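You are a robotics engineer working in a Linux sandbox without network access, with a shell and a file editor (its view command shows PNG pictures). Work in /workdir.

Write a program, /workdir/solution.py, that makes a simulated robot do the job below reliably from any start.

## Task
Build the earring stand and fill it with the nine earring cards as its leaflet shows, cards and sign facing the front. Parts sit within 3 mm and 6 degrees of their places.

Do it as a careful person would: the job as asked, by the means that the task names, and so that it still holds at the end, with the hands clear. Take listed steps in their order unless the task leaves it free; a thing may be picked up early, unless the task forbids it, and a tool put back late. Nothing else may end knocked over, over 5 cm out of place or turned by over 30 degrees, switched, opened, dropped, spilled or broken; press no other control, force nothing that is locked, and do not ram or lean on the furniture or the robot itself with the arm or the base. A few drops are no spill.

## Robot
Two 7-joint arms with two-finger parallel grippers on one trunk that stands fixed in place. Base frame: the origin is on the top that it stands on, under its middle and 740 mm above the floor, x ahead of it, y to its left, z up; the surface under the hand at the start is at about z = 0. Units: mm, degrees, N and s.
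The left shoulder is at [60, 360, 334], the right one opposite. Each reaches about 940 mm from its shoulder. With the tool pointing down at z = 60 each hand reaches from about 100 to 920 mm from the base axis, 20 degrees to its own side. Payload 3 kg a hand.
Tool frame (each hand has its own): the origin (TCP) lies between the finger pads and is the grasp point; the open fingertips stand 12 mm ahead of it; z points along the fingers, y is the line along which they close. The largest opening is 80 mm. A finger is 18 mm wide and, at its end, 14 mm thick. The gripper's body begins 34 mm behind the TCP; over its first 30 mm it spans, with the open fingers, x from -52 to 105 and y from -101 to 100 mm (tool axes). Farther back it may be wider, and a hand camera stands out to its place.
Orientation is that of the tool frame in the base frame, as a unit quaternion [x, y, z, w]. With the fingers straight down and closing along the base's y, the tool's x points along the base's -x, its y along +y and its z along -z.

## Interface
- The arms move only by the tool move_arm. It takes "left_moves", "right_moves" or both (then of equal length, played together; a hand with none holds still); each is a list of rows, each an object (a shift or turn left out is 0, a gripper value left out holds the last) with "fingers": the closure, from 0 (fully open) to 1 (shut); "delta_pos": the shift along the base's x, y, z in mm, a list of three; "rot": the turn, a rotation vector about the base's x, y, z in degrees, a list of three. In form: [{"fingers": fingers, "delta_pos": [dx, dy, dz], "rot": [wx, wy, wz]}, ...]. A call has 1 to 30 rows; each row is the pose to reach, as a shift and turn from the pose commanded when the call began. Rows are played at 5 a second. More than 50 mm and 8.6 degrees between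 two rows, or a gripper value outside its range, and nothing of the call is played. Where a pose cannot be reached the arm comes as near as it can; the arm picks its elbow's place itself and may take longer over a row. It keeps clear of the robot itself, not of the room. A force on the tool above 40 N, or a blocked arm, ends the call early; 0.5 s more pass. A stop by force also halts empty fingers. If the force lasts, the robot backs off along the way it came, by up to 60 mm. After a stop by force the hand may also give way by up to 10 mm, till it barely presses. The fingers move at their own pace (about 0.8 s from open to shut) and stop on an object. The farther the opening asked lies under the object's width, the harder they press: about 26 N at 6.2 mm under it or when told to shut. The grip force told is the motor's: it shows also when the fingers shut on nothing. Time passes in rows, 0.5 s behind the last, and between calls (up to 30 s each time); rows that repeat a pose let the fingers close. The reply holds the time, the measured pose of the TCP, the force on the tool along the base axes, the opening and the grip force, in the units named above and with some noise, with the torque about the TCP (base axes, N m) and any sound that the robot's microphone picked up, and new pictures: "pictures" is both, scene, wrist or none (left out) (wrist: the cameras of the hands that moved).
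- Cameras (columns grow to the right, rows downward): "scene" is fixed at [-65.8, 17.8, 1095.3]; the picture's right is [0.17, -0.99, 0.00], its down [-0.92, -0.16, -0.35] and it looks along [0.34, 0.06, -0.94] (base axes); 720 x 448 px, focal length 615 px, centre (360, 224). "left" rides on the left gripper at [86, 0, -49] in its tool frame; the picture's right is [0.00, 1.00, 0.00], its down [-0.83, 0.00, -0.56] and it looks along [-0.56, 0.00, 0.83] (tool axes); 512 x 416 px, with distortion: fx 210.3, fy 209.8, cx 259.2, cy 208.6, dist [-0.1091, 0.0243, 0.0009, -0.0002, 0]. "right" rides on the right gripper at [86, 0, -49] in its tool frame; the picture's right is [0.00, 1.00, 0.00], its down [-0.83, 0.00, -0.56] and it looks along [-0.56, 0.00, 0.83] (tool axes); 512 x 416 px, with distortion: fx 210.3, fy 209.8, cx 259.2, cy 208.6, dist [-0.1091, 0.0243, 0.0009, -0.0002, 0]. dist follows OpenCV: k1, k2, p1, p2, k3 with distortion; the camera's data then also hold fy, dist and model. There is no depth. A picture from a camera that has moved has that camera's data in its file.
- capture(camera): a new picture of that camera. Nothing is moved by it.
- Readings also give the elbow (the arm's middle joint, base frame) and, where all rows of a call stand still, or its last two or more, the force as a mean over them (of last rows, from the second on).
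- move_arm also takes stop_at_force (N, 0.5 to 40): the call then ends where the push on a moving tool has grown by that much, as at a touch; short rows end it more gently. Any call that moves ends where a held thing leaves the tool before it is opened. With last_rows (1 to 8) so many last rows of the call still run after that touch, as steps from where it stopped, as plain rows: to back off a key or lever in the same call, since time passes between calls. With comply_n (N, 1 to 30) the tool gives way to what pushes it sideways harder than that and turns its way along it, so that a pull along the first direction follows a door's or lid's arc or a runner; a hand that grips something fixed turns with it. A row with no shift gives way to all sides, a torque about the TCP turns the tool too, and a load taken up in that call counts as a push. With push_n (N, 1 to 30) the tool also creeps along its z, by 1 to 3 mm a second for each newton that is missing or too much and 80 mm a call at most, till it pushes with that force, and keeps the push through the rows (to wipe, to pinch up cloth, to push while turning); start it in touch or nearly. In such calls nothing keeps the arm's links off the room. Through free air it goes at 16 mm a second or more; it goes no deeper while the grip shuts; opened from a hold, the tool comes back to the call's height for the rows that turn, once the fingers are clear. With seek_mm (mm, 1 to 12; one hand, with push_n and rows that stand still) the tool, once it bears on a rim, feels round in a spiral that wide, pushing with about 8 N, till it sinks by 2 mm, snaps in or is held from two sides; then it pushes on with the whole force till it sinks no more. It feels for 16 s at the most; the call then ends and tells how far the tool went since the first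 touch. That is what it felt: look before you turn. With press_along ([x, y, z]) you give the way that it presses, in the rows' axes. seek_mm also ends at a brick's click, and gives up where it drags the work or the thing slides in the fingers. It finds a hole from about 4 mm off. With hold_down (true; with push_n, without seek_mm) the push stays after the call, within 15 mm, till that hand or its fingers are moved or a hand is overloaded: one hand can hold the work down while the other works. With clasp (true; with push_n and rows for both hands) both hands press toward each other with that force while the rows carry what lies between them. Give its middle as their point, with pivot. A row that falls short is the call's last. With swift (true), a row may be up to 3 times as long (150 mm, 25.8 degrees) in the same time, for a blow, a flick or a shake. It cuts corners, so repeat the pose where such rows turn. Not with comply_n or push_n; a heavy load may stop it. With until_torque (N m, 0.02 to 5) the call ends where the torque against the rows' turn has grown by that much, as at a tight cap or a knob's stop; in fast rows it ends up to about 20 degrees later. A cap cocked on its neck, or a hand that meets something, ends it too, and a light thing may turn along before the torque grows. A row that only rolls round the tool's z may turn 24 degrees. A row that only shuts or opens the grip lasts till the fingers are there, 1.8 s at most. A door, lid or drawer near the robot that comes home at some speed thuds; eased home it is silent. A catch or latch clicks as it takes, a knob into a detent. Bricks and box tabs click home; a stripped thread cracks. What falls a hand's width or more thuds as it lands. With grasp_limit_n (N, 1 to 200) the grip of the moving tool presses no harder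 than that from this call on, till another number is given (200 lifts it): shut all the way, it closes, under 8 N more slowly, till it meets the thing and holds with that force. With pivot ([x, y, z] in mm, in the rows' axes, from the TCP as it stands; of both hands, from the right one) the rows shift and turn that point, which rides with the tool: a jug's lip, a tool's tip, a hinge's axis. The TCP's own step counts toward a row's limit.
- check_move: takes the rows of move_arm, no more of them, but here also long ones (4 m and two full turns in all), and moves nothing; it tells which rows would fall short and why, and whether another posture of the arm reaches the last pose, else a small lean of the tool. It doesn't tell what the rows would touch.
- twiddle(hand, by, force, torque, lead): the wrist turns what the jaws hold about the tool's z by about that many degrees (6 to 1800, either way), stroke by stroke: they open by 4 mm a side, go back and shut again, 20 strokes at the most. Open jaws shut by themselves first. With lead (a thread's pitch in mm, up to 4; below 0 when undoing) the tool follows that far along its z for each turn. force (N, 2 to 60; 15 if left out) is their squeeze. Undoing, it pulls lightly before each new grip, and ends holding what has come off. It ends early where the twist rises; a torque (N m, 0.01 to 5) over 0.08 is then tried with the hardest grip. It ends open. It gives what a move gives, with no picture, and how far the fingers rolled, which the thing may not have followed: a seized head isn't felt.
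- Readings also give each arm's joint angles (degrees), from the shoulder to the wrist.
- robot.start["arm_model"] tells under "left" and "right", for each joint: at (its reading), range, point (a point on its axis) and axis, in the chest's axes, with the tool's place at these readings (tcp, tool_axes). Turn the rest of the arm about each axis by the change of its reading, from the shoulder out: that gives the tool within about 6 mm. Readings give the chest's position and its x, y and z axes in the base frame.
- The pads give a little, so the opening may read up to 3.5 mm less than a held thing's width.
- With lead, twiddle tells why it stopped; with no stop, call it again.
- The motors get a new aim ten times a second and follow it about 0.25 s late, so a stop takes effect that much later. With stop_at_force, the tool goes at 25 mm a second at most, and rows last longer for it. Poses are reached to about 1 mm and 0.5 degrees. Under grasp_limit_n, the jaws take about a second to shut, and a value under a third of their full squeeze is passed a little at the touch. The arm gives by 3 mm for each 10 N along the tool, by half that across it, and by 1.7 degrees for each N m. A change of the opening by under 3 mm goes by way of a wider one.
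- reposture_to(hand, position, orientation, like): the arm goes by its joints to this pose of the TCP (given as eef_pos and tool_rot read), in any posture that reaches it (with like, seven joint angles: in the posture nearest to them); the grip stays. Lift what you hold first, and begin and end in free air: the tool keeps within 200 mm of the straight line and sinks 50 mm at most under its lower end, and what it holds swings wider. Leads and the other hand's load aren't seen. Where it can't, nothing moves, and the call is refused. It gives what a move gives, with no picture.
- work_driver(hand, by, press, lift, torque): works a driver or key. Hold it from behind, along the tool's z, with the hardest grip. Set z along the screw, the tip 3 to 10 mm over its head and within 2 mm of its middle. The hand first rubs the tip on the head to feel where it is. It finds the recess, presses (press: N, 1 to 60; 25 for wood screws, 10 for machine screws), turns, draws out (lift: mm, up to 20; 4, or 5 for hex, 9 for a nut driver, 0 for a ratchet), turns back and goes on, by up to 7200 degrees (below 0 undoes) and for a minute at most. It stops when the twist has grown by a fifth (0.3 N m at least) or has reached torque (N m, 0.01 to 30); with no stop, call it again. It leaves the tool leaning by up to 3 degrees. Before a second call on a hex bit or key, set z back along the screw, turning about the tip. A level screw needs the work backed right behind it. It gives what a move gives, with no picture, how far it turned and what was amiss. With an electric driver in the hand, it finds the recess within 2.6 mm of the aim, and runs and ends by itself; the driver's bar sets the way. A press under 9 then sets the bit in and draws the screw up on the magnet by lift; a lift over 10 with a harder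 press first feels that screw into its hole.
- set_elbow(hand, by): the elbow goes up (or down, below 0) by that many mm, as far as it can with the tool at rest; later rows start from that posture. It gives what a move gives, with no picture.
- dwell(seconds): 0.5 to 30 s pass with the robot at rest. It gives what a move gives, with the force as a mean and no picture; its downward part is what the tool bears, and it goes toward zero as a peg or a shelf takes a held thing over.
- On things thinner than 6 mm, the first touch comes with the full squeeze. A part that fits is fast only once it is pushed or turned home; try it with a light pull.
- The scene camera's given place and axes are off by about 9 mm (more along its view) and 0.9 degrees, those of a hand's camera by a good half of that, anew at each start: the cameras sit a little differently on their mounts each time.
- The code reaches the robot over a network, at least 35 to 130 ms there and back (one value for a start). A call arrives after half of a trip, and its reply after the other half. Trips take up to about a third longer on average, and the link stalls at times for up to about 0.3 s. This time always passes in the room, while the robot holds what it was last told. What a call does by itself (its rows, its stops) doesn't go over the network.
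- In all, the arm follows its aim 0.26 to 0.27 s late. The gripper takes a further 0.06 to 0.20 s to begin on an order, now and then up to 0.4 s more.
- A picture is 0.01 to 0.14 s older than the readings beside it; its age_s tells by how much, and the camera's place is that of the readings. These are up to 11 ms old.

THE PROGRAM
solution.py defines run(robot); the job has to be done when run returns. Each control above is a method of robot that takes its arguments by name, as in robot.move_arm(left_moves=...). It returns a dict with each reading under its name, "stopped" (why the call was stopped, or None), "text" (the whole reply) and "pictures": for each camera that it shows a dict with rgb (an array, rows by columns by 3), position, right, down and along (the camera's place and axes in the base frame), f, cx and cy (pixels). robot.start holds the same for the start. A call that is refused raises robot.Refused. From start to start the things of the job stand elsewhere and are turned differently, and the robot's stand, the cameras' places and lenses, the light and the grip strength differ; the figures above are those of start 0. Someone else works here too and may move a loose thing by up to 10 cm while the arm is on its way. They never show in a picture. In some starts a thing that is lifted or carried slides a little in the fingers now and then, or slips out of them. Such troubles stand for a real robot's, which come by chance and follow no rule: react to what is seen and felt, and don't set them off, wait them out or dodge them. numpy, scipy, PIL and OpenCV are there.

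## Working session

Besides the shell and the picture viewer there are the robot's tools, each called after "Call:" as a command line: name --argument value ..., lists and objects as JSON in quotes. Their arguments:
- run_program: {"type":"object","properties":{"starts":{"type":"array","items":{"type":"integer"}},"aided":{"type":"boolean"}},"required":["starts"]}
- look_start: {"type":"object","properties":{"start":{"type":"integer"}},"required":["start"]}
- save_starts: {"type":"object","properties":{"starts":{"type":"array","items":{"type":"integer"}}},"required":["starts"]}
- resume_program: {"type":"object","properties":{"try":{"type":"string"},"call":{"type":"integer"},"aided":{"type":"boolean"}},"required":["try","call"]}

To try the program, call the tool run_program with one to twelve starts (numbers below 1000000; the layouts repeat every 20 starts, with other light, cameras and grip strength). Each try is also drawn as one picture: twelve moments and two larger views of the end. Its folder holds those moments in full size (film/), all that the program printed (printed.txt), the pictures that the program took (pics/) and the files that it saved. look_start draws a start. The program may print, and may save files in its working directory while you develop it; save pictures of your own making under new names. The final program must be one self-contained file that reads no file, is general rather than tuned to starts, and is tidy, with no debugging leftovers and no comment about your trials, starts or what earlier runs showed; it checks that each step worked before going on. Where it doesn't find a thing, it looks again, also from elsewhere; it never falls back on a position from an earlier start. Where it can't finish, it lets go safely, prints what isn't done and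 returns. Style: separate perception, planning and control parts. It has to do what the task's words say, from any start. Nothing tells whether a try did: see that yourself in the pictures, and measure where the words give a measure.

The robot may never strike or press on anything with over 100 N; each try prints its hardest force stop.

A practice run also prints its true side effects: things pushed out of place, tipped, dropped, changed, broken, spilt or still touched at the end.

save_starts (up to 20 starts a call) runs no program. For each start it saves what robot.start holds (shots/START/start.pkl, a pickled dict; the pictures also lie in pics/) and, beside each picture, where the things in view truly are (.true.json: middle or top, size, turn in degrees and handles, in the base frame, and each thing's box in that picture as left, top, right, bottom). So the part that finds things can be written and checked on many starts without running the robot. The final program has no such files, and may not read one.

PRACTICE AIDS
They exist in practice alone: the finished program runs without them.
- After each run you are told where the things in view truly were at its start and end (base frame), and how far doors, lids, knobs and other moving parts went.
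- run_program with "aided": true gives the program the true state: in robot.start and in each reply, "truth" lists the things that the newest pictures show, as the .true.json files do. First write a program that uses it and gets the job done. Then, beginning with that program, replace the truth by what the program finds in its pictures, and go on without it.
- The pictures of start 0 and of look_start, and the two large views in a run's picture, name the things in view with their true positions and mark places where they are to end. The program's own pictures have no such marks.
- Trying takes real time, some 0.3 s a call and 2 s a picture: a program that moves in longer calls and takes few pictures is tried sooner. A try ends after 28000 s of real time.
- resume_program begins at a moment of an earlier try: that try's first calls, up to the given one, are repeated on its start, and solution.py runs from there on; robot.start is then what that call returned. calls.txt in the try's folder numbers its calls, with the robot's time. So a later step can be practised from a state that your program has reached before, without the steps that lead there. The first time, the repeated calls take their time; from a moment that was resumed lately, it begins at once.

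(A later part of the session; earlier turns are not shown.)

```bash
cd /workdir && cat dev/src/10_shapes.py | sed -n 60,172p; cat dev/dlib.py
```

```text
    that leave its outline as it is, so that only its markings tell them apart; its near flips change the outline
    but little. Its trim has other colours."""

    def __init__(self, material, boxes, hollows=(), edges=(), markings=(), flips=(), near_flips=(), trim=()):
        self.material, self.markings = material, markings
        self.core, self.hollows, self.trim = map(Solids.boxes, (boxes, hollows, trim))
        self.solids = Solids.join([self.core, self.trim])
        spans = np.reshape(boxes, (-1, 3, 2))
        self.low, self.high = spans[..., 0].min(0), spans[..., 1].max(0)
        self.middle, self.size = (self.low + self.high) / 2, self.high - self.low
        self.corners = lattice(*zip(self.low, self.high))
        self.flips, self.near_flips = ([turn_about(self.middle, *flip) for flip in kind] for kind in (flips, near_flips))
        rows = [row for span in boxes for row in box_edges(span, 1)]
        rows += [row for span in hollows for row in box_edges(span, -1)]
        self.edges = Edges(*map(np.array, zip(*self.convex(rows), *edges)))
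        inner = np.random.default_rng(0).uniform(0.1, 0.9, (200, 3)) * (self.high - self.low) + self.low
        self.inner = inner[self.holds(inner) & (self.trim.distances(inner) > 2).all(1)][:100]

    def holds(self, points):
        return ((self.core.distances(points) <= 0).any(1)) & ~(self.hollows.distances(points) <= 0).any(1)

    def convex(self, rows):
        point, _, normals, _ = map(np.array, zip(*rows))
        full = [self.holds(point + 0.1 * (a * normals[:, 0] + b * normals[:, 1])) for a in (-1, 1) for b in (-1, 1)]
        return itertools.compress(rows, full[0] & ~np.any(full[1:], axis=0))


def rod_shape(material, radius, height):
    shape = Shape(material, [(-radius, radius, -radius, radius, 0, height)])
    shape.edges = Edges(*map(np.array, zip(*rod_edges(radius, height))))
    shape.core = Solids.boxes([])
    return shape


def card_shape(material):
    front = Marking(-X, lattice([-2], both_ways(7, 9.5, 13.5, 16), (22, 24, 26)), lattice([-1], both_ways(6, 20), (13, 53)))
    return Shape(material, [(-0.75, 0.75, -25, 25, 0, 66)], markings=[front], flips=HALF_TURNS, near_flips=[(90, 0, 0)],
                 trim=[(-4.5, 0, -20, 20, 19, 49)])


STEPS = ((-47, 52), (0, 86), (47, 120))
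CARD_PITCH = 59
CARD_AT_REST = shift(0.4) @ turn(y=-4.5)

BASE = Shape("walnut", [(-85, 85, -115, 115, 0, 26)],
             [(-59.2, 42.2, 97 * side - 3.45, 97 * side + 3.45, 6, 26) for side in SIDES],
             [row for side in SIDES for row in hole_edges((70, 60 * side, 26), 6.3)],
             [Marking(Z, lattice((68, 72), both_ways(60), [26]), lattice([70], both_ways(45, 75), [26])),
              Marking(Z, lattice((-54, -48), both_ways(97), [26]), lattice([-51], both_ways(87, 107), [26]))],
             flips=[(0, 0, 180)])
CHEEK = Shape("birch", [(-50, 50, -3, 3, 0, 20), (-63.5, -24.7, -3, 3, 20, 52), (-24.7, 22.3, -3, 3, 20, 86),
                        (22.3, 63.5, -3, 3, 20, 120)], [(x - 9.5, x + 9.5, -3, 3, z - 8, z) for x, z in STEPS],
              near_flips=[(-127.3, 0, 127.3)])
RAIL = Shape("walnut", [(-9, 9, -112, 112, 0, 19)],
             [(-9, 9, 97 * side - 3.75, 97 * side + 3.75, 0, 5) for side in SIDES]
             + [(-2.7, 2.7, CARD_PITCH * k - 27, CARD_PITCH * k + 27, 9, 19) for k in (-1, 0, 1)],
             markings=[Marking(Z, lattice([0], both_ways(0, 15, 44, 59, 74), [18.5]),
                               lattice(both_ways(6), both_ways(0, 30, 59, 100), [19])),
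                       Marking(-Z, lattice(both_ways(0, 4), both_ways(97), [1]), lattice([0], both_ways(87, 107), [0]))],
             flips=[(0, roll, 0) for roll in (90, 180, 270)])
POST = rod_shape("birch", 6, 212)
SIGN = Shape("birch", [(-11, 11, -80, 80, 0, 36)],
             markings=[Marking(-X, lattice([-11], range(-66, 67, 12), (9, 27)), lattice([-11], both_ways(77), (2, 10, 18, 26, 34))),
                       Marking(-Z, lattice(both_ways(2), both_ways(58, 62), [0]), lattice([0], both_ways(20, 40), [0]))],
             flips=HALF_TURNS, near_flips=[(0, 90, 0)], trim=[(-11.1, -11, -74, 74, 3, 33)])
CARDS = {"hoop": card_shape("black"), "drop": card_shape("kraft"), "daisy": card_shape("white")}
HOLDER = Shape("grey", [(-95, 95, -40, 40, 0, 26)], trim=[(-75, 82, y - 4, y + 4, 25.9, 26) for y in both_ways(22)])
RACK = Shape("grey", [(-61.5, 61.5, -94.3, 94.3, 0, 17)], trim=[(x - 3, x + 3, -86, 86, 16.9, 17) for x in both_ways(0, 45)])
LEAFLET = Shape("white", [(-2, 150, -227, 227, 0, 315)])
LEAFLET_LEAN = 28

HAND = Solids.boxes([(-20, 20, -95, 95, -45, -35), (-24, 24, -102, 102, -82, -45), (-33, 33, -102, 102, -125, -82),
                     (-53, -20, -19, 19, -82, -45)])
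CAMERA = Solids.boxes([(72, 111, -22, 22, -84, -46), (25, 80, -12, 12, -101, -68)])
FINGERTIP = 12.0
WIDEST = 80.0


def fixtures(wall):
    """The table, the camera's mast, the wall ahead, and the bounds that the arms keep to on the right and behind."""
    return Solids.boxes([(-500, 1500, -2000, 2000, -100, 0), (-80, 55, -55, 55, 0, 1200), (wall, 1500, -2000, 2000, 0, 2000),
                         (-500, 1500, -1500, -835, 0, 2000), (-1500, -330, -2000, 2000, 0, 2000)])


def finger_solids(opening, tip=FINGERTIP):
    spans = ((0, 14, -7, tip), (6, 21, -15, -7), (12, 27, -36, -15))
    return Solids.boxes([(-10, 10, side * (opening / 2 + inner), side * (opening / 2 + outer), back, front)
                         for side in SIDES for inner, outer, back, front in spans])


def hand_solids(opening, tip=FINGERTIP):
    return Solids.join([HAND, CAMERA, finger_solids(opening, tip)])


@dataclass(eq=False)
class Thing:
    """Something in the room. `carrier` is the block or the base that it stands in, and moves with."""
    name: str
    shape: Shape
    pose: np.ndarray
    carrier: "Thing" = None

    @property
    def middle(self):
        return carry(self.pose, self.shape.middle)

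    @property
    def corners(self):
        return carry(self.pose, self.shape.corners)


def solids_of(things):
    return Solids.join(thing.shape.solids.at(thing.pose) for thing in things)
import os; os.environ['OMP_NUM_THREADS']=os.environ['OPENBLAS_NUM_THREADS']='1'
import sys,pickle,json,time,glob
sys.path.insert(0,'/workdir/dev')
import sol
from sol import *
from mont import mont
from layouts import truth
np.set_printoptions(suppress=True,precision=2,linewidth=200)
def leaflet_places(b): return list(itertools.chain(*leaflet_steps(b)))
def true_things(T):
    out=[]
    for t in T:
        n=t['name']; yaw=t['yaw']+90
        if 'cheek' in n: sh=CHEEK
        elif 'post' in n: sh=POST
        elif 'rail' in n: sh=RAIL
        elif 'earring sign' in n: sh=SIGN
        elif 'earring card' in n: sh=CARDS[[k for k in CARDS if k in n][0]]
        elif 'stand base' in n: sh=BASE
        elif 'parts block' in n: sh=HOLDER
        elif 'card block' in n: sh=RACK
        else: continue
        out.append(Thing(n,sh,shift(*t['centre'])@turn(z=yaw)@turn(y=-t['tilt'] if 'earring card' in n else 0)@shift(*-sh.middle)))
    return out
def views_of(run):
    L=pickle.load(open(f'/workdir/runs/{run}/log.pkl','rb')); M={h:GIVEN_MOUNT.copy() for h in HANDS}; V=[]
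    for e in L:
        p=e['pic'];h=e['hand']
        ax=Rotation.from_matrix(np.transpose([p[k] for k in('right','down','along')])).as_matrix()
        if 'read' in e:
            r=e['read'];o=OTHER[h]
            tool=pose_of(r[h+'_eef_pos'],ax@GIVEN_MOUNT[:3,:3].T); ot=pose_of(r[o+'_eef_pos'],Rotation.from_quat(r[o+'_tool_rot']).as_matrix())
            cover=Solids.join([Solids.join([HAND,finger_solids(r[h+'_width'])]).at(tool),hand_solids(r[o+'_width']).at(ot)])
        else: tool=pose_of(e['eef'][:3,3],ax@GIVEN_MOUNT[:3,:3].T); cover=Solids(**e['cover'])
        V.append(View(p,tool,M[h],cover)); V[-1].hand=h; V[-1].name=e['name']
    return V,M
def draw(view,subjects,things,sc=2,crop=True,pad=25,label=''):
    im=cv2.resize(np.clip(view.picture['rgb'][...,::-1]*(150/np.exp(view.table_colour[1])),0,255).astype('u1'),None,fx=sc,fy=sc,interpolation=cv2.INTER_CUBIC); P=[]
    for t in subjects:
        l=Outline(t,view,things)
        if not len(l.point): continue
        l.measure(2.); m=l.misses(); P+=list(l.pixel)
        for p,w,e in zip(l.pixel,l.worth,m):
            c=(0,255,0) if w>.3 and abs(e)<.7 else (0,255,255) if w>.3 and abs(e)<1.3 else (0,0,255)
            q=np.round((p+.5)*sc-.5).astype(int); im[q[1],q[0]]=c
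            if sc>=2: im[q[1]:q[1]+2,q[0]:q[0]+2]=c
    if crop and P:
        lo=np.maximum((np.min(P,0)-pad)*sc,0).astype(int);hi=((np.max(P,0)+pad)*sc).astype(int); im=im[lo[1]:hi[1],lo[0]:hi[0]]
    if view.pose[2,1]>0: im=im[::-1,::-1]
    im=im.copy(); cv2.putText(im,label,(3,14),0,.5,(0,255,255),1)
    return im
FLAT=lambda a,b:(a,a,0,0,0,b)
def face_rows(t,v,T):
    l=Outline(t,v,T)
    if not len(l.point): return []
    l.measure(2.); e=t.shape.edges; rows=[]; m=l.misses()
    for i in np.flatnonzero(l.worth>.5):
        k=np.flatnonzero((length(e.point-l.local[0][i])<1e-6))[0]; r={}
        for n in e.normals[k]:
            a=np.abs(n).argmax()
            key=('xyz'[a]+'+-'[int(n[a]<0)],round(e.point[k][a],2)) if abs(n[a])>.9999 and t.shape is not POST or a==2 else ('r',0)
            r[key]=r.get(key,0)+(dot(n,l.local[2][i])*l.scale[i])*(np.sign(n[a]) if key[0]!='r' else .5 if t.shape is POST else 1)
        rows.append((r,m[i]))
    return rows
def faces(rows):
    keys=sorted({k for r,_ in rows for k in r}); A=np.array([[r.get(k,0) for k in keys] for r,_ in rows]); b=np.array([m for _,m in rows]); x=np.zeros(len(keys))
    for c in(2,1,.5,.5):
        w=1/(1+((b-A@x)/c)**2); H=(A.T*w)@A+np.eye(len(keys))*.3; x=np.linalg.solve(H,(A.T*w)@b)
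    sd=np.sqrt(np.diag(np.linalg.inv(H)))
    print('  '.join(f'{k[0]}{k[1]:g}>{k[1]+d:.2f}' for k,d,s in zip(keys,x,sd) if s<.5))
def shape_of(k): return Shape('white',[k]) if isinstance(k,tuple) else CARDS[k] if k in CARDS else getattr(sol,k)
def things_of(L): return [Thing(n,shape_of(k),p.copy()) for n,k,p in L]
class Run:
    def __init__(s,n):
        s.dir='/workdir/runs/%03d_start%d'%tuple(map(int,n.split('_'))); s.d=pickle.load(open(s.dir+'/dbg.pkl','rb')); s.startno=int(s.dir.split('start')[1])
        s.pics=sorted((f for f in glob.glob(s.dir+'/pics/*.png') if '/000_' not in f),key=lambda f:int(os.path.basename(f).split('_')[0]))
        s.mounts=s.d['mounts']; s.things=things_of(s.d['things'])
    @functools.cache
    def tc(s,h):
        f=glob.glob(s.dir+f'/pics/000_{h}.png') or [s.pics[next(i for i,e in enumerate(s.d['views']) if e['hand']==h)]]
        return table_colour_in(dict(rgb=cv2.imread(f[0])[...,::-1]))
    def view(s,i,mount=None):
        e=s.d['views'][i]; v=View(dict(e['pic'],rgb=cv2.imread(s.pics[i])[...,::-1].copy()),e['tool'],s.mounts[e['hand']] if mount is None else mount,Solids(**e['cover']),s.tc(e['hand'])); v.hand=e['hand']; v.index=i%len(s.pics); return v
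    def fit(s,k,after=True):
        r=s.d['fits'][k]; T=things_of(r['before']); V=[s.view(i,m) for i,m in zip(r['views'],r['mounts'])]; f=Freedom(T[:r['n']],r['frame'],r['spread'],r.get('loose',1))
        for v,sl in zip(V,r['slack' if after else 'slack0']): v.slack=sl
        if after: f.set(r['six'])
        return f,V,T,[T[i] for i in r['anchors']]
    def snap(s,k):
        class R: start=s.d['start']
        e=s.d['snaps'][k]; d=Driver(R); sc=d.scene; sc.things=things_of(e['things']); sc.fixtures=Solids(**e['fixtures'])
        g=lambda i:None if i is None else sc.things[i]
        for t,c in zip(sc.things,e['carriers']): t.carrier=g(c)
        for h,a in e['arms'].items(): vars(sc.arms[h]).update(a,load=g(a['load']),grasp=a['grasp'] and Grasp(**a['grasp']))
        places=leaflet_places(sc.things[0]) if sc.things else []
        for p,i in zip(places,e['parts']): p.part=g(i)
        return sc,places,next((p for p in places if p.name==e['place']),None)
def show_fits(r,ks,cols=4,W=400,H=330,after=True):
    ims=[]
    for k in ks:
        f,V,T,A=r.fit(k,after)
        for v in V:
            im=draw(v,f.things,T,sc=3,pad=30); c=min(W/im.shape[1],H/im.shape[0]); im=cv2.resize(im,None,fx=c,fy=c,interpolation=cv2.INTER_AREA)
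            cv2.putText(im,f'{k}/{v.index}',(3,14),0,.5,(0,255,255),1); ims.append(im)
    mont(ims,cols,'/workdir/view/a.png')
def show_views(r,ks,cols=3,c=1):
    ims=[]
    for k in ks:
        v=r.view(k); ims.append(cv2.resize(draw(v,[],[],sc=1,label=f'{v.index} {v.hand}'),None,fx=c,fy=c,interpolation=cv2.INTER_AREA))
    mont(ims,cols,'/workdir/view/a.png')
```

```bash
cd /workdir && awk '/== left card on the middle/{f=1} /== middle card on the middle/{f=0} f' runs/032_start65/dbg.txt | cut -c1-200 | head -50; cat dev/src/32_grasps.py
```

```text
== left card on the middle rail call 483 t 742 snap 28
 FETCH daisy card [238.62 265.2 5. ] right grasp [0. -13. 67.] [0. 0. -1.] w1.5 r0 cost 0.5 [50. 40. 25. 106. -25. 40. -3.] call 483 t 742 snap 29
 fit100 card block [63] [-0.51 0.46 -0. -0. -0. 0. ] agree 0.87 doubt 0.70
 glide 492 r togo [-1.07 0.17 -0.5 ] off [1.07 -0.17 0.5 ] [0.16 0. -0.07] F [-0.2, -0.1, 0.0] w 22.0
 glide 493 r togo [-0.97 -0.03 -0.9 ] off [0.97 0.03 0.9 ] [0.16 0. -0.07] F [-0.3, 0.1, -0.3] w 22.0
 grip 1.3 F [0.0, 0.8, -0.1] [0.03, 0.02, -0.01]
 DELIVER right 3 cost 0.8 [61. -5. -10. 149. 2. 38. -41.] call 495 t 786 snap 30
 glide 497 r togo [-0.52 0.34 -0.33] off [0.52 -0.34 0.33] [0.09 -0. 0.1 ] F [0.2, 1.0, -1.3] w 1.3
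 fit101 base [64, 65] [0.33 0.09 0. 0. -0. 0. ] agree 0.89 doubt 0.49
 fit102 rail [64, 65] [-0.22 -0.07 0.06 0.02 0.17 -0.09] agree 0.89 doubt 0.56
 fit103 daisy card [64, 65] [-0.6 -0.14 -0.35 0.05 -0.18 0.29] agree 0.84 doubt 0.70
 flips daisy card [64, 65] [0.08 0.07 0. 0. ]
 glide 508 r togo [-0.52 0.31 -0.74] off [0.52 -0.31 0.74] [-0.31 -0.11 -0.16] F [-0.2, -0.5, 0.6] w 1.3
 glide 509 r togo [-0.51 -0.09 -0.4 ] off [0.51 0.09 0.4 ] [0.03 -0.14 -0.17] F [0.6, 0.4, -0.3] w 1.3
 glide 510 r togo [-0.2 -0.09 -0.2 ] off [0.2 0.09 0.2 ] [0.03 -0.14 -0.17] F [-0.5, 0.2, -0.4] w 1.3
 glide 511 r togo [0.1 -0.06 0.37] off [-0.1 0.06 -0.37] [0.19 -0.04 -0.03] F [1.6, 0.4, 0.4] w 1.3
 glide 512 r TOUCH togo [-1.17 -0.17 -2.12] off [0.8 0.4 -0.09] [-0. 0. 0.] F [-0.3, 0.2, 0.7] w 1.3
 LOWER True h 0.6
 fit104 daisy card [66, 67] [0.33 -0.12 0.6 0.08 -1.52 -0.62] agree 0.93 doubt 0.87
 holds [0.68 -0.12 0.62 0.1 -6.01 -0.62]
 holds [0.68 -0.12 0.62 0.1 -6.01 -0.62]
== right card on the middle rail call 519 t 820 snap 31
 FETCH daisy card [193.14 263.82 5. ] right grasp [0. 0. 56.] [-0.42 0. -0.91] w50 r0 cost 1.3 [35. 53. 44. 100. -20. 47. -99.] call 519 t 820 snap 32
 fit105 card block [68] [1.21 0.23 -0. 0. -0. 0.29] agree 0.80 doubt 0.66
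 glide 538 r togo [0.66 0.42 0.63] off [-0.66 -0.42 -0.63] [0.15 0.26 0.14] F [-0.3, 0.1, 0.1] w 65.7
 glide 539 r togo [-0.13 0.21 -0.77] off [0.13 -0.21 0.77] [0.15 0.26 0.14] F [0.0, 0.5, 0.6] w 65.7
 grip 49.5 F [0.7, -0.3, 0.3] [-0.01, -0.01, 0.01]
 DELIVER right 3 cost 2.1 [45. -4. -11. 148. 17. 61. -157.] call 541 t 858 snap 33
 glide 545 r togo [0.38 0.35 -0.62] off [-0.38 -0.35 0.62] [-0.06 0.13 0.19] F [-0.6, 0.4, 0.3] w 49.5
 fit106 base [69, 70] [-0.48 0.18 0. 0. -0. -0.03] agree 0.76 doubt 0.50
 fit107 rail [69, 70] [0.15 -0.23 0.2 0.18 -0.58 0.08] agree 0.95 doubt 1.08
 fit108 daisy card [69, 70] [-0.6 0.02 -0.03 -0.07 -0.08 0.22] agree 0.89 doubt 0.94
 flips daisy card [69, 70] [0.09 0.06 0. 0. ]
 glide 560 r togo [-0.28 -0.28 -0.02] off [0.28 0.28 0.02] [-0.22 0.19 0.09] F [-0.5, 0.2, -0.6] w 49.5
 glide 561 r togo [-0.28 -1.28 0.65] off [0.28 1.28 -0.65] [-0.07 -0.15 0.06] F [0.1, -0.9, -0.2] w 49.5
 glide 562 r togo [0.22 -0.58 -0.25] off [-0.22 0.58 0.25] [-0.07 -0.04 0.07] F [0.7, 0.1, -0.8] w 49.5
 glide 563 r togo [0.11 0.26 -0.56] off [-0.11 -0.26 0.56] [0.05 -0.08 0.22] F [0.0, -0.2, 0.4] w 49.5
 glide 564 r TOUCH togo [0.31 -0.24 -1.71] off [-0.52 0.41 0.11] [0. 0. -0.] F [-0.4, -0.4, 0.4] w 49.5
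 glide 565 r TOUCH togo [0.42 -0.51 -2.61] off [-0.42 0.51 0. ] [0. 0. 0.] F [-0.2, 0.4, 1.1] w 49.5
 LOWER True h 0.2
 fit109 daisy card [71, 72] [-0.06 -0.14 0.39 0.18 -1.22 -0.34] agree 0.87 doubt 1.48
 holds [0.31 -0.14 0.38 0.19 -5.72 -0.33]
 holds [0.31 -0.14 0.38 0.19 -5.72 -0.33]
TILTS = both_ways(0, 8, 16, 21, 27, 35, 45, 60)
FEW_TILTS = both_ways(0, 25, 50)


@dataclass(eq=False)
class Grasp:
    """The tool's pose in a part's frame, the part's width between the fingers, and the opening to come with.
    With `rock` the hand comes leaning to one finger's side, and the closing fingers rock the part on its edge."""
    pose: np.ndarray
    width: float
    opening: float
    cost: float
    rock: float = 0.0

    @property
    def edgewise(self):
        """Whether the fingers hold a plate by its edges."""
        return self.width > 40


def pinches(along, across, width, points, tilts=FEW_TILTS, spare=20.0):
    """Yields grasps that come along one axis and close across another, at points (x, y, z, cost)."""
    for (*point, cost), side, tilt in itertools.product(points, SIDES, tilts):
        pose = pose_of(point, np.c_[np.cross(side * across, along), side * across, along]) @ turn(y=tilt)
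        yield Grasp(pose, width, min(width + spare, WIDEST), cost + (tilt / 40) ** 2)


def spread_out(x, offsets, z, cost=0.0):
    return [(x, y, z, cost + abs(y) / 25) for y in both_ways(*offsets)]


def cheek_grasps():
    yield from pinches(-Z, Y, 6, [(32, 0, 105, 0), (47, 0, 101, 0.7), (-14, 0, 74, 0.5), (-52, 0, 36, 2)], TILTS)
    yield from pinches(-X, Y, 6, [(51, 0, 100, 1), (51, 0, 65, 0), (51, 0, 32, 1)])
    yield from pinches(X, Y, 6, [(-51, 0, 32, 1)])
    yield from pinches(Z, Y, 6, [(-35, 0, 12, 1), (35, 0, 12, 1)])
    for side, (y, tilts, cost) in itertools.product(SIDES, ((1, both_ways(0, 25), 1), (FINGERTIP - 4, both_ways(0, 10), 3))):
        yield from pinches(-side * Y, X, 41.2, [(43, side * y, 101, cost)], tilts)
        yield from pinches(-side * Y, Z, 52, [(-38, side * y, 26, cost + 1)], tilts)


def rail_grasps():
    yield from pinches(-Z, X, 18, spread_out(0, (0, 20, 40, 60, 74), 17.5), both_ways(0, 8, 16, 25), 14)
    yield from pinches(Z, X, 18, spread_out(0, (0, 40, 70), 1.5), both_ways(0, 20), 14)
    for side in SIDES:
        yield from pinches(-side * X, Z, 19, spread_out(8 * side, (0, 30, 70), 9.5), both_ways(0, 20), 14)


def post_grasps():
    for yaw in range(0, 180, 30):
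        yield from pinches(-Z, radial(yaw), 12, [(0, 0, 196, 0)], both_ways(0, 12, 25, 45), 18)
        for side in SIDES:
            out = side * radial(yaw + 90)
            points = [(*(5 * out + z * Z), cost) for z, cost in ((194, 3), (106, 1), (50, 2))]
            yield from pinches(-out, radial(yaw), 12, points, both_ways(0, 20), 18)


def rocking(grasps):
    for grasp, rock in itertools.product(grasps, both_ways(7, 14, 20)):
        yield replace(grasp, rock=rock, opening=grasp.opening + abs(rock), cost=grasp.cost + abs(rock) / 5)


def sign_grasps():
    yield from pinches(-Z, X, 22, spread_out(0, (0, 20, 40), 27), TILTS, 18)
    yield from rocking(pinches(-Z, X, 22, spread_out(0, (0, 20, 40), 27), [0], 18))
    yield from pinches(Z, X, 22, spread_out(0, (0, 40), 9))
    for side in SIDES:
        yield from pinches(-side * Y, X, 22, [(0, 68 * side, 18, 2)])
        points = spread_out(5 * side, (0, 40, 70), 18) + spread_out(16 * side, (0, 40), 18, 2)
        yield from pinches(-side * X, Z, 36, points, spare=12)
        yield from rocking(pinches(-side * X, Z, 36, points, [0], 12))


def card_grasps():
    yield from pinches(-Z, X, 1.5, spread_out(0, (0, 13), 62) + spread_out(0, (0, 13), 67, 0.8), TILTS)
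    yield from pinches(Z, X, 1.5, spread_out(0, (0, 13), 2, 0.5))
    yield from pinches(-Z, Y, 50, [(0, 0, 56, 2)], spare=16)
    for side in SIDES:
        yield from pinches(-side * Y, X, 1.5, [(0, 21 * side, 60, 1), (0, 21 * side, 8, 1)])
        yield from pinches(-side * Y, X, 1.5, [(0, 24 * side, 65, 1.5)], both_ways(24, 30))
        for x, cost in ((2, 2), (FINGERTIP - 2, 4)):
            yield from pinches(-side * X, Y, 50, [(side * x, 0, z, cost) for z in (14, 33)], [0], 16)
            yield from pinches(-side * X, Z, 66, [(side * x, 0, 33, cost + 1)], [0])


def fitting(shape, grasps):
    """Those grasps at which nothing but the finger pads meets the part."""
    return [grasp for grasp in grasps
            if hand_room(Solids.join([HAND, CAMERA]), [grasp.pose], shape.solids)[0] > 4
            and (shape is POST or hand_room(finger_solids(grasp.width + 1), [grasp.pose], shape.solids)[0] > 0)]


@dataclass
class Handling:
    """How a kind of part is gripped and set in place."""
    grasps: list
    yaws: tuple        # turns about its upright that leave it the same
    depth: float       # from the first touch down to its seat
    push: float        # the force in N at which a descent stops
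    sight: tuple       # azimuth to either side, dip and distance for the other hand's camera
    play: tuple = (0.6, 0.6, 0.8, 1.0, 1.0, 0.6)     # how far it may shift and turn in its seat


HANDLING = {
    CHEEK: Handling(fitting(CHEEK, cheek_grasps()), (0,), 20, 9.0, (75, 30, 170)),
    RAIL: Handling(fitting(RAIL, rail_grasps()), (0, 180), 13, 5.0, (55, 30, 230)),
    POST: Handling(fitting(POST, post_grasps()), tuple(range(0, 360, 30)), 20, 7.0, (100, 30, 190)),
    SIGN: Handling(fitting(SIGN, sign_grasps()), (0,), 20, 6.0, (50, 10, 190)),
    **dict.fromkeys(CARDS.values(), Handling(fitting(CARDS["hoop"], card_grasps()), (0,), 10, 3.5, (30, 25, 140),
                                             (0.6, 0.8, 0.8, 1.0, 3.0, 0.8))),
}


def backed_off(tool, distance):
    return tool @ shift(z=-distance)


@functools.cache
def sharing(shape, grasp):
    """The grasps with which the other hand can come and hold a part that is held with this one."""
    grasps = [other for other in HANDLING[shape].grasps if not other.rock]
    hand = hand_solids(grasp.opening).at([grasp.pose, backed_off(grasp.pose, 30)])
    free = []
    for opening in {other.opening for other in grasps}:
        alike = [other for other in grasps if other.opening == opening]
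        for distance in (0, 30):
            tools = [backed_off(other.pose, distance) for other in alike]
            alike = tools and list(itertools.compress(alike, hand_room(hand_solids(opening), tools, hand, 8) > 7))
        free += alike
    return free
```

```bash
cd /workdir && cat dev/src/34_transfers.py
```

```text
RELEASE = 12.0
BACK_OFF = 55.0
HANDOVER_COST = 7.0


def gripping_pose(part, grasp):
    """Where the tool has to be. A part that leans in a slot will be set upright by the fingers."""
    upright = shift(*part.pose[:3, 3]) @ turn(z=heading(part.pose))
    tool = (upright if part.carrier and not grasp.edgewise else part.pose) @ grasp.pose
    return tool @ turn_about((0, np.sign(grasp.rock) * grasp.width / 2, tool[2, 3]), x=grasp.rock)


def raised(tool, distance):
    """The tool moved as nearly upward as it can go with a part between its open fingers."""
    across = tool[:3, 1]
    return shift(*(distance * unit(Z - across * across[2] - 0.02 * tool[:3, 2]))) @ tool


@dataclass
class Reach:
    """A straight way for a hand, from a pose in free air to one at the work: the poses, postures and cost."""
    tools: list
    postures: list
    cost: float


class Reacher:
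    """Judges straight ways for one arm that handles a part. The other arm is parked, or in the given postures."""

    def __init__(self, scene, arm, part, partner_postures=None):
        cards = [thing for thing in scene.things if thing.shape in CARDS.values() and thing is not part]
        firm = scene.obstacles(arm, [part, *cards], partner_postures or [PARKED])
        self.arm, self.part, self.deliveries = arm, part, {}
        # A card in a slot rocks out of the way.
        self.obstacles = Solids.join([firm, solids_of(cards).grown(-3)])

    def reach(self, way, opening, tips=0.0):
        """The Reach along that way, or None. The fingers may meet something with their last `tips` mm."""
        hand = hand_solids(opening, FINGERTIP - tips)
        gaps = hand.at([*way, between(*way[-2:], 0.5)]).gaps(self.obstacles, 15).min(1).reshape(len(way) + 1, -1).min(0)
        body, fingers = gaps[:-6].min(), gaps[-6:].min()
        found = body > 2 and fingers > 1.5 and best_postures(self.arm, way, hand, self.obstacles)
        tightness = 3 * (1 - body / 15) ** 2 + 3 * max(1 - fingers / 5, 0) ** 2
        return Reach(way, found[1], tightness + found[0]) if found else None

    def fetch(self, grasp):
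        """The way to take the part with that grasp, or None. A part that lies flat is taken with the tips on the ground."""
        tool = gripping_pose(self.part, grasp)
        tips = 4.5 if abs(self.part.pose[2, 2]) < 0.5 else 0.0
        if tool[2, 2] > 0.1 or grasp.rock and self.part.corners[:, 2].min() > 3:
            return None
        reaches = [self.reach([raised(tool, lift), tool], grasp.opening, tips) for lift in (60, 36)]
        return min(filter(None, reaches), key=lambda reach: reach.cost + (reach is reaches[1]), default=None)

    def delivery(self, place, grasp):
        """The way to set the part in its place with that grasp, or None."""
        poses = [turn(z=yaw) @ grasp.pose for yaw in HANDLING[place.shape].yaws]
        key = place, min(tuple(pose.round(2).ravel()) for pose in poses)
        if key not in self.deliveries:
            reaches = [self.reach([place.above(place.hover) @ pose, place.above(0) @ pose], grasp.width + RELEASE)
                       for pose in poses if abs(pose[2, 1]) < 0.1]
            self.deliveries[key] = min(filter(None, reaches), key=lambda reach: reach.cost, default=None)
        return self.deliveries[key]


def meeting_poses(giver, held, taken):
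    """(Cost, pose) for the poses of a part between the arms at which each hand comes from its own side."""
    wrists = [carry(grasp.pose, -150 * Z) for grasp in (held, taken)]
    level = pose_of((0, 0, 0), Rotation.align_vectors([giver.side * Y], [wrists[0] - wrists[1]])[0].as_matrix())
    level = level @ shift(*-(held.pose + taken.pose)[:3, 3] / 2)
    poses = []
    for x, z, yaw, roll in itertools.product((330, 420, 510), (230, 310, 400), both_ways(0, 25), range(0, 360, 30)):
        pose = shift(x, 0, z) @ turn(z=yaw) @ turn(y=roll) @ level
        pointing = (pose @ (held.pose + taken.pose))[:3, 2] / 2
        poses.append((z / 150 + abs(yaw) / 50 - 2 * dot(pointing, unit(X - Z)), pose))
    return sorted(poses, key=cost_of)[:120]


class Relay:
    """Plans how a part gets to its place: in the hand that takes it up, or passed from hand to hand.
    A hold is an arm with a grasp; `failures` are the (part, arm, grasp) with which something has gone wrong."""

    def __init__(self, scene, part, place, failures=()):
        self.scene, self.part, self.place = scene, part, place
        self.failed = [hold for other, *hold in failures if other is part]
        self.reachers = {arm: Reacher(scene, arm, part) for arm in scene.arms.values()}

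    def penalty(self, arm, grasp):
        return sum(2 + 4 * (failed_grasp is grasp) for failed_arm, failed_grasp in self.failed if failed_arm is arm)

    def holds(self):
        """Yields (cost still to come, hold) for the holds from which the part can get to its place, the cheapest first."""
        queue, order, done = [], itertools.count(), set()

        def put(cost, stage, *hold):
            if hold not in done or stage == "passed on":
                heapq.heappush(queue, (cost, next(order), stage, hold))

        for arm, grasp in itertools.product(self.reachers, HANDLING[self.part.shape].grasps):
            put(grasp.cost + self.penalty(arm, grasp), "untried", arm, grasp)
        while queue:
            cost, _, stage, (arm, grasp) = heapq.heappop(queue)
            if stage == "untried":
                reach = self.reachers[arm].delivery(self.place, grasp)
                if reach:
                    put(cost + reach.cost, "good", arm, grasp)
            elif stage == "passed on":
                giver = self.scene.partner(arm)
                for other in sharing(self.part.shape, grasp):
                    put(cost + other.cost + self.penalty(giver, other), "good", giver, other)
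            elif (arm, grasp) not in done:
                done.add((arm, grasp))
                yield cost, (arm, grasp)
                put(cost + HANDOVER_COST, "passed on", arm, grasp)

    def fetches(self):
        """Yields (cost, (part, arm, grasp, reach)) for the ways to take the part up."""
        def work_out(hold):
            reach = self.reachers[hold[0]].fetch(hold[1])
            return reach and (reach.cost, (self.part, *hold, reach))

        return cheapest_first(self.holds(), work_out)

    def delivery(self, arm):
        """The way to set the load in its place, or None. If there is room, it begins so high up
        that even a load that has turned in the fingers is above the stand."""
        reacher = self.reachers[arm]
        reach = reacher.delivery(self.place, arm.held)
        for lift in (15 + 0.65 * self.part.shape.size[2], 25) if reach else ():
            longer = reacher.reach([shift(z=lift) @ reach.tools[0], *reach.tools], arm.grasp.width + RELEASE)
            if longer and longer.cost < reach.cost + 1:
                return longer
        return reach

    def meeting(self, giver, grasp):
        """(Cost, (grasp, the giver's reach, the taker's reach)) for handing the part over to that grasp, or None."""
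        def work_out(pose):
            given, taken = ([backed_off(pose @ g.pose, BACK_OFF), pose @ g.pose] for g in (giver.held, grasp))
            reacher = self.reachers[giver]
            give = (hand_room(giver.gripper(), given, reacher.obstacles).min() > 25
                    and reacher.reach(given, giver.grasp.opening))
            take = give and Reacher(self.scene, self.scene.partner(giver), self.part, give.postures[1:]).reach(taken, grasp.opening)
            return take and (give.cost + take.cost, (grasp, give, take))

        return next(cheapest_first(meeting_poses(giver, giver.held, grasp), work_out), None)

    def handover(self, giver):
        """(Grasp, the giver's reach, the taker's reach) for the best handover, or None if none is worth while."""
        direct, free = self.delivery(giver), sharing(self.part.shape, giver.held)
        limit = direct.cost + self.penalty(giver, giver.grasp) - HANDOVER_COST if direct else np.inf
        holds = itertools.takewhile(lambda hold: cost_of(hold) < limit, self.holds() if limit > 0 else ())
        meetings = (self.meeting(giver, grasp) for _, (arm, grasp) in holds if arm is not giver and grasp in free)
        return next((meeting[1] for meeting in itertools.islice(meetings, 25) if meeting), None)


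def ways_down(scene, arm):
    """Yields reaches that bring the load down to the table, the farthest from other things first."""
    reacher = Reacher(scene, arm, arm.load)
    height = max(carry(arm.grip, arm.load.shape.corners)[:, 2].max(), FINGERTIP)
    spots = lattice(range(260, 560, 50), arm.side * np.arange(-150, 500, 50), [0])
    room = solids_of(thing for thing in scene.things if thing is not arm.load).distances(spots).min(1)
    for spot, yaw in itertools.product(spots[np.argsort(-room)[:30]], range(0, 360, 90)):
        tool = shift(*spot) @ turn(z=yaw) @ turn(y=180)
        if reach := reacher.reach([backed_off(tool, height + 60), backed_off(tool, height + 5)], WIDEST):
            yield reach


def fetches_for(scene, place, failures=()):
    """Like Relay.fetches, for any spare part that suits the place. Parts that stand close to an arm's column
    count as cheaper, since they block their neighbours and can't be set in with just any grasp.
    So does a loose part that has given trouble, since it may lie in the way."""
    def fetches(part):
        distance = min(length((part.middle - arm.chain.shoulder)[:2]) for arm in scene.arms.values())
        bonus = np.interp(distance, (100, 208, 235), (16, 12, 0))
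        bonus += 25 * (not part.carrier and any(part in failure for failure in failures))
        return ((cost - bonus, fetch) for cost, fetch in Relay(scene, part, place, failures).fetches())

    spare = [thing for thing in scene.things if thing.shape is place.shape and thing.carrier is not place.base]
    return heapq.merge(*map(fetches, spare), key=cost_of)


def easiest_order(scene, places):
    """The cost and the order in which the places are filled most easily, found by playing each order through."""
    orders = []
    for place in places:
        for cost, (part, *_) in itertools.islice(fetches_for(scene, place), 1):
            things = [replace(part, pose=place.at_rest(), carrier=place.base) if thing is part else thing
                      for thing in scene.things]
            further, order = easiest_order(replace(scene, things=things), [other for other in places if other is not place])
            orders.append((cost + further, [place] + order))
    return min(orders, key=cost_of, default=(100 * len(places), places))
```

```bash
cd /workdir && cat dev/src/31_routes.py; cat dev/x_debug.py
```

```text
AMPLE = 30.0


def hand_room(gripper, tools, obstacles, enough=AMPLE):
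    """The gap round the gripper at each of the poses."""
    return gripper.at(tools).gaps(obstacles, enough).reshape(len(tools), -1).min(1)


def link_gaps(chain, joints, gripper, obstacles):
    """For each posture the gaps of the arm's links to each obstacle, to each other and to the gripper."""
    balls, tools = chain.balls(joints), chain.tools(joints)
    outer = obstacles.distances(balls[..., :3].reshape(-1, 3)).reshape(*balls.shape[:2], -1) - balls[..., 3:]
    trunk = np.concatenate([np.tile(chain.foot(), (len(balls), 1, 1)), balls[:, :7] + (0, 0, 0, 14)], axis=1)
    wrist = balls[:, -7:, None]
    folded = length(wrist[..., :3] - trunk[:, None, :, :3]) - wrist[..., 3] - trunk[:, None, :, 3]
    local = (trunk[..., :3] - tools[:, None, :3, 3]) @ tools[:, :3, :3]
    own = gripper.distances(local.reshape(-1, 3)).reshape(*trunk.shape[:2], -1) - trunk[..., 3:]
    return np.c_[outer.min(1), folded.min((1, 2)) - 2, own.min(1) - 10]


def nearest_posture(chain, tool, joints):
    postures = chain.postures(tool)
    return postures[length(postures - joints).argmin()] if len(postures) else None


def best_postures(arm, tools, gripper, obstacles):
    """The cost and the postures of the easiest way through a row of nearby poses, or None."""
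    rows = [arm.chain.postures(tools[0])]
    for before, tool in zip(tools, tools[1:]):
        postures = arm.chain.postures(tool)
        if not len(postures) or not len(rows[0]):
            return None
        change = length(rows[-1][:, None] - postures)
        smooth = change.min(1) < 8 + np.dot(apart(before, tool), (0.5, 2.5))
        rows = [row[smooth] for row in rows + [postures[change.argmin(1)]]]
    if not len(rows[0]):
        return None
    cost = np.max([arm.chain.strain(row) for row in rows], axis=0) + length(rows[-1] - arm.joints) / 400
    order = np.argsort(cost)[::len(cost) // 24 + 1]
    room = np.min([link_gaps(arm.chain, row[order], gripper, obstacles) for row in rows], axis=(0, 2))
    cost = np.where(room > 4, cost[order] + 4 * np.maximum(1 - room / AMPLE, 0) ** 2, np.inf)
    return (cost.min(), [row[order[cost.argmin()]] for row in rows]) if np.isfinite(cost.min()) else None


def cost_of(option):
    return option[0]


def cheapest_first(options, work_out):
    """Takes (rough cost, option) in rising order and yields (cost, result) in rising order.
    work_out(option) gives (further cost, result) or None, and is put off as long as can be."""
    ready = []
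    for index, (rough, option) in enumerate(options):
        while ready and ready[0][0] <= rough + 0.5:
            yield heapq.heappop(ready)[::2]
        found = work_out(option)
        if found:
            heapq.heappush(ready, (rough + found[0], index, found[1]))
    yield from (entry[::2] for entry in sorted(ready))


class Router:
    """Finds a way for one arm to a goal, as a row of postures between which its joints turn evenly.
    `barred` are pairs of postures between which the robot has refused to move."""
    ROOMY, TIGHT = (24, 14), (13, 6)
    SWEEP = np.array([1.5, 1.5, 1.0, 1.0, 0.6, 0.6, 0.35])

    def __init__(self, scene, arm, goal, barred=()):
        self.chain, self.ends, self.barred = arm.chain, np.array([arm.joints, goal]), barred
        self.gripper, self.obstacles = arm.gripper(), scene.obstacles(arm)
        self.end_gaps = [np.minimum(gaps, np.maximum(gaps.min(1, keepdims=True), 4)) for gaps in self.gaps(self.ends)]

    def gaps(self, joints):
        """The gripper's and the links' gaps to each obstacle, for each posture."""
        hand = self.gripper.at(self.chain.tools(joints)).gaps(self.obstacles, AMPLE)
        return hand.reshape(len(joints), -1, hand.shape[1]).min(1), link_gaps(self.chain, joints, self.gripper, self.obstacles)

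    def are_clear(self, joints, margins):
        """Which postures keep the margins. Near a tight end less will do, and next to nothing only
        toward those obstacles that are as close at that end."""
        gone = np.abs(joints[:, None] - self.ends).max(-1, keepdims=True)
        return np.all([np.all(gaps > np.clip(end + 0.3 * gone - 4, np.minimum(end - 1, 3), margin).min(1), axis=1)
                       for gaps, end, margin in zip(self.gaps(joints), self.end_gaps, margins)], axis=0)

    def free_share(self, a, b, margins):
        """How much of the way from a to b keeps the margins."""
        shares = np.linspace(0, 1, int(np.abs(b - a).max() / 2.5) + 3)
        near_ends = shares[1] * np.array([0.25, 0.55, 1.5])
        shares, free = np.sort(np.r_[shares, near_ends, 1 - near_ends]), 0
        for joints in filter(len, np.split(a + (b - a) * shares[1:, None], (6, 18))):
            clear = self.are_clear(joints, margins)
            free += np.argmin([*clear, False])
            if not clear.all():
                break
        return shares[free]

    def is_barred(self, a, b):
        return any(np.abs(np.subtract(leg, pair)).max() < 0.1 * np.abs(leg[1] - leg[0]).max() + 1
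                   for pair in self.barred for leg in itertools.pairwise([a, *self.split(a, b)]))

    def shortened(self, path, margins):
        """The path without those postures that can be left out. Its own legs count as free."""
        if len(path) < 3:
            return path
        skips = (k for k in range(len(path) - 1, 1, -1)
                 if not self.is_barred(path[0], path[k]) and self.free_share(path[0], path[k], margins) == 1)
        return path[:1] + self.shortened(path[next(skips, 1):], margins)

    def plain_path(self, margins):
        """A path that goes straight, or that lifts the tool at either end; or None."""
        lifted = [[nearest_posture(self.chain, shift(z=lift) @ self.chain.tools(end)[0], end) for lift in (0, 40, 100, 180)]
                  for end in self.ends]
        lifted = [[joints for joints in row if joints is not None and self.free_share(end, joints, margins) == 1]
                  for end, row in zip(self.ends, lifted)]
        return next(([self.ends[0], a, b, self.ends[1]] for a, b in itertools.product(*lifted)
                     if not self.is_barred(a, b) and self.free_share(a, b, margins) == 1), None)

    def grow(self, tree, toward, margins):
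        """Lengthens the nearest of the tree's paths toward a posture. Returns how much of the way was free."""
        path = tree[length((np.array([path[-1] for path in tree]) - toward) * self.SWEEP).argmin()]
        share = 0 if self.is_barred(path[-1], toward) else self.free_share(path[-1], toward, margins)
        if share == 1 or share * np.abs(toward - path[-1]).max() > 4:
            tree.append(path + [path[-1] + (toward - path[-1]) * (1 if share == 1 else 0.75 * share)])
        return share

    def winding_path(self, margins, trials):
        """Grows a tree of paths at random from either end until the two meet. Returns that path, or None."""
        random = np.random.default_rng(len(self.barred))
        trees = [[[end]] for end in self.ends]
        for one, other in itertools.islice(itertools.cycle((trees, trees[::-1])), trials):
            joints = random.normal(one[random.integers(len(one))][-1], random.choice((8, 20, 50)) / np.sqrt(self.SWEEP))
            if (self.grow(one, np.clip(joints, self.chain.low + 8, self.chain.high - 8), margins)
                    and self.grow(other, one[-1][-1], margins) == 1):
                return trees[0][-1] + trees[1][-1][-2::-1]
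        return None

    def route(self):
        for margins, trials in ((self.ROOMY, 400), (self.TIGHT, 1500)):
            if path := self.plain_path(margins) or self.winding_path(margins, trials):
                path = self.shortened(path, margins)
                return [joints for leg in itertools.pairwise(path) for joints in self.split(*leg)]
        return None

    def split(self, a, b):
        """Cuts a leg into pieces on which the tool tilts little and keeps near the straight line."""
        tools = self.chain.tools(np.linspace(a, b, 9))
        places, ups = tools[:, :3, 3], tools[:, 2, :3]
        bow = length(places - np.linspace(places[0], places[-1], 9)).max()
        if bow < 120 and (ups @ ups[0]).min() > 0.9 and places[:, 2].min() > min(places[0, 2], places[-1, 2]) - 30:
            return [b]
        return self.split(a, (a + b) / 2) + self.split((a + b) / 2, b)


@dataclass
class Sight:
    """A wish for a picture: of which points, along which compass direction and dip, and from how far.
    `swing` tells how freely the direction may differ, `roll_cost` how firm the wish for the camera's roll is."""
    points: np.ndarray
    azimuth: float
    dip: float
    distance: float
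    swing: float = 30.0
    roll: float = 180.0
    roll_cost: float = 0.3


def face_sights(part):
    """Wishes for a picture of either broad side of a part in the air."""
    normal = part.pose[:3, part.shape.size.argmin()]
    return [Sight(carry(part.pose, part.shape.inner[:12]), np.degrees(np.arctan2(y, x)),
                  np.clip(np.degrees(np.arcsin(-z)), 20, 70), 110 + part.shape.size.max() / 2) for x, y, z in (normal, -normal)]


def viewpoints(scene, arm, sight, subjects, partner_postures):
    """Yields (cost, posture) for pictures that come near the wish. The subjects don't count as hiding the points."""
    obstacles, gripper = scene.obstacles(arm, (), partner_postures), arm.gripper()
    cover = Solids.join([solids_of(thing for thing in scene.things if thing not in subjects), scene.partner(arm).solids()])
    points = np.reshape(sight.points, (-1, 3))
    rolls = {sight.roll + off: sight.roll_cost * abs(off) / 90 for off in range(-135, 181, 45)}
    to_tool = np.array([turn(y=90) @ turn(z=roll - 90) @ turn(x=-15) @ inverse(arm.mount) for roll in rolls])
    options = []
    for swung, dipped, farther in itertools.product(np.arange(-2, 2.1, 0.5), (-12, 0, 12, 24), (1, 1.3, 1.7)):
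        eye = (shift(*points.mean(0)) @ turn(z=sight.azimuth + swung * sight.swing) @ turn(y=sight.dip + dipped)
               @ shift(-sight.distance * farther))
        cost = swung ** 2 + (dipped / 15) ** 2 + 4 * (farther - 1) + 8 * cover.hide(eye[:3, 3], points).mean()
        options += [(cost + extra, tool) for extra, tool in zip(rolls.values(), eye @ to_tool)]

    def work_out(tool):
        found = hand_room(gripper, [tool], obstacles)[0] > 18 and best_postures(arm, [tool], gripper, obstacles)
        return found and (found[0], found[1][0])

    return cheapest_first(sorted(options, key=cost_of), work_out)
import os,re,pickle,time,traceback
np.set_printoptions(suppress=True,precision=2,linewidth=200)
DBG=dict(views=[],fits=[],marks=[],truth=[]); _out=open('dbg.txt','w')
def P(*a): print(re.sub(r'\[ ','[',re.sub(' +',' ',' '.join(map(str,a)))),file=_out,flush=True)
def _shape(s):
    for k,v in {**globals(),**CARDS}.items():
        if v is s: return k
    return tuple(np.c_[s.low,s.high].ravel())
def _things(T): return [(t.name,_shape(t.shape),t.pose.copy()) for t in T]
def snap(tag):
    sc=DBG.get('scene')
    if not sc: return
    ix=lambda t: sc.things.index(t) if t in sc.things else None
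    DBG.setdefault('snaps',[]).append(dict(tag=tag,things=_things(sc.things),carriers=[ix(t.carrier) for t in sc.things],fixtures=vars(sc.fixtures),place=DBG.get('place'),
        parts=[ix(p.part) for p in itertools.chain(*getattr(DBG.get('builder'),'steps',[]))],
        arms={h:dict(mount=a.mount.copy(),tool=a.tool,aim=a.aim,joints=a.joints,opening=a.opening,load=ix(a.load),grip=a.grip,grasp=a.grasp and vars(a.grasp)) for h,a in sc.arms.items()}))
    return len(DBG['snaps'])-1
class _Robot:
    def __init__(s,r): s.r=r; s.start=r.start; s.Refused=r.Refused; s.n=0; s.t=0; s.last=r.start
    def __getattr__(s,k):
        def f(**kw):
            s.n+=1; rec=dict(n=s.n,k=k,kw=kw,before={h:s.last[h+'_joint angles'] for h in HANDS},snap=len(DBG.get('snaps',[]))-1); DBG.setdefault('calls',[]).append(rec)
            try: rep=getattr(s.r,k)(**kw)
            except s.r.Refused as e: P('REFUSED',s.n,k,str(e)[:200],kw.get('hand'),s.last.get(kw.get('hand','')+'_joint angles'),np.round(kw.get('like',0),1).tolist()); raise
            s.t=rep.get('t',s.t); s.last={**s.last,**rep}
            rec.update(after={h:s.last[h+'_joint angles'] for h in HANDS},t=s.t,stopped=rep.get('stopped'),short=re.findall('arm would meet [^;]*',rep['text']))
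            if k=='reposture_to' and not rep['stopped'] and DBG.get('scene') and np.abs(np.diff(DBG['scene'].arms[kw['hand']].chain.balls(np.array([kw['like'],rec['after'][kw['hand']]])),axis=0)).max()>25: P('NOTE unlike',s.n,np.round(kw['like']),np.round(rec['after'][kw['hand']]))
            if rep.get('stopped') and 'as much as was asked' not in rep['stopped']: P('STOPPED',s.n,k,rep['stopped'][:200])
            odd=[l for l in rep['text'].splitlines() if not l.startswith(('left_','right_','chest','t:','stopped','left joints allow','stops so far','right joints allow','head pan')) and k!='capture']
            if odd: P('TEXT',s.n,k,' | '.join(odd)[:200])
            if k=='capture' and 'truth' in rep: DBG['truth'].append((len(DBG['views']),rep['truth']))
            return rep
        return f
_look=Driver.look
def look(s,arm):
    v=_look(s,arm); v.index=len(DBG['views']); v.hand=arm.hand
    DBG['views'].append(dict(hand=arm.hand,call=s.robot.n,pic={k:x for k,x in v.picture.items() if k!='rgb'},tool=v.tool,cover=vars(v.cover))); DBG['scene']=s.scene
    return v
Driver.look=look
_locate=locate
def locate(freedom,views,things,anchors=(),*m,**k):
    T=list(dict.fromkeys([*freedom.things,*things,*anchors]))
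    rec=dict(before=_things(T),n=len(freedom.things),frame=freedom.frame,spread=freedom.spread,loose=freedom.loose,views=[v.index for v in views],anchors=[T.index(a) for a in anchors],mounts=[v.mount.copy() for v in views],slack0=[v.slack for v in views])
    a=_locate(freedom,views,things,anchors,*m,**k)
    rec.update(six=freedom.six,slack=[v.slack for v in views],agreed=a); DBG['fits'].append(rec)
    P(f'   fit{len(DBG["fits"])-1}',freedom.things[0].name,rec['views'],freedom.six,'agree %.2f doubt %.2f'%(a,freedom.doubt()))
    return a
def wrap(owner,name,show):
    f=getattr(owner,name) if owner else globals()[name]
    def g(*a,**k):
        r=f(*a,**k); show(r,*a,**k); return r
    setattr(owner,name,g) if owner else globals().__setitem__(name,g)
def debugged(main):
    def run(robot):
        r=_Robot(robot)
        try: main(r)
        except Exception as e: P('CRASH',traceback.format_exc()); print('CRASH',repr(e))
        finally:
            snap('end'); sc=DBG.pop('scene',None); DBG.pop('builder',None)
            if sc: DBG.update(things=_things(sc.things),mounts={h:a.mount for h,a in sc.arms.items()},start={k:v for k,v in robot.start.items() if k!='pictures'})
            P('END cpu %.0f s, %d views, %d calls, t %.0f'%(time.process_time(),len(DBG['views']),r.n,r.t))
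            pickle.dump(DBG,open('dbg.pkl','wb'))
    return run
```

```bash
cd /workdir && sed -n 514,540p runs/032_start65/calls.txt | cut -c1-230; ls runs/032_start65
```

```text
514 815.8 s move_arm
515 818.0 s move_arm
516 819.1 s dwell
517 819.2 s capture
518 820.3 s dwell
519 820.5 s capture
520 823.2 s reposture_to
521 825.1 s reposture_to
522 826.3 s reposture_to
523 827.4 s reposture_to
524 828.7 s reposture_to
525 829.8 s reposture_to
526 831.6 s reposture_to
527 832.8 s reposture_to
528 834.7 s reposture_to
529 835.9 s reposture_to
530 837.1 s reposture_to
531 838.3 s reposture_to
532 839.9 s move_arm
533 841.7 s reposture_to
534 844.1 s reposture_to
535 845.3 s move_arm
536 845.4 s capture
537 847.4 s move_arm
538 849.9 s move_arm
539 853.3 s move_arm
540 855.2 s move_arm
calls.txt
dbg.pkl
dbg.txt
film
film.png
pics
printed.txt
solution.py
```

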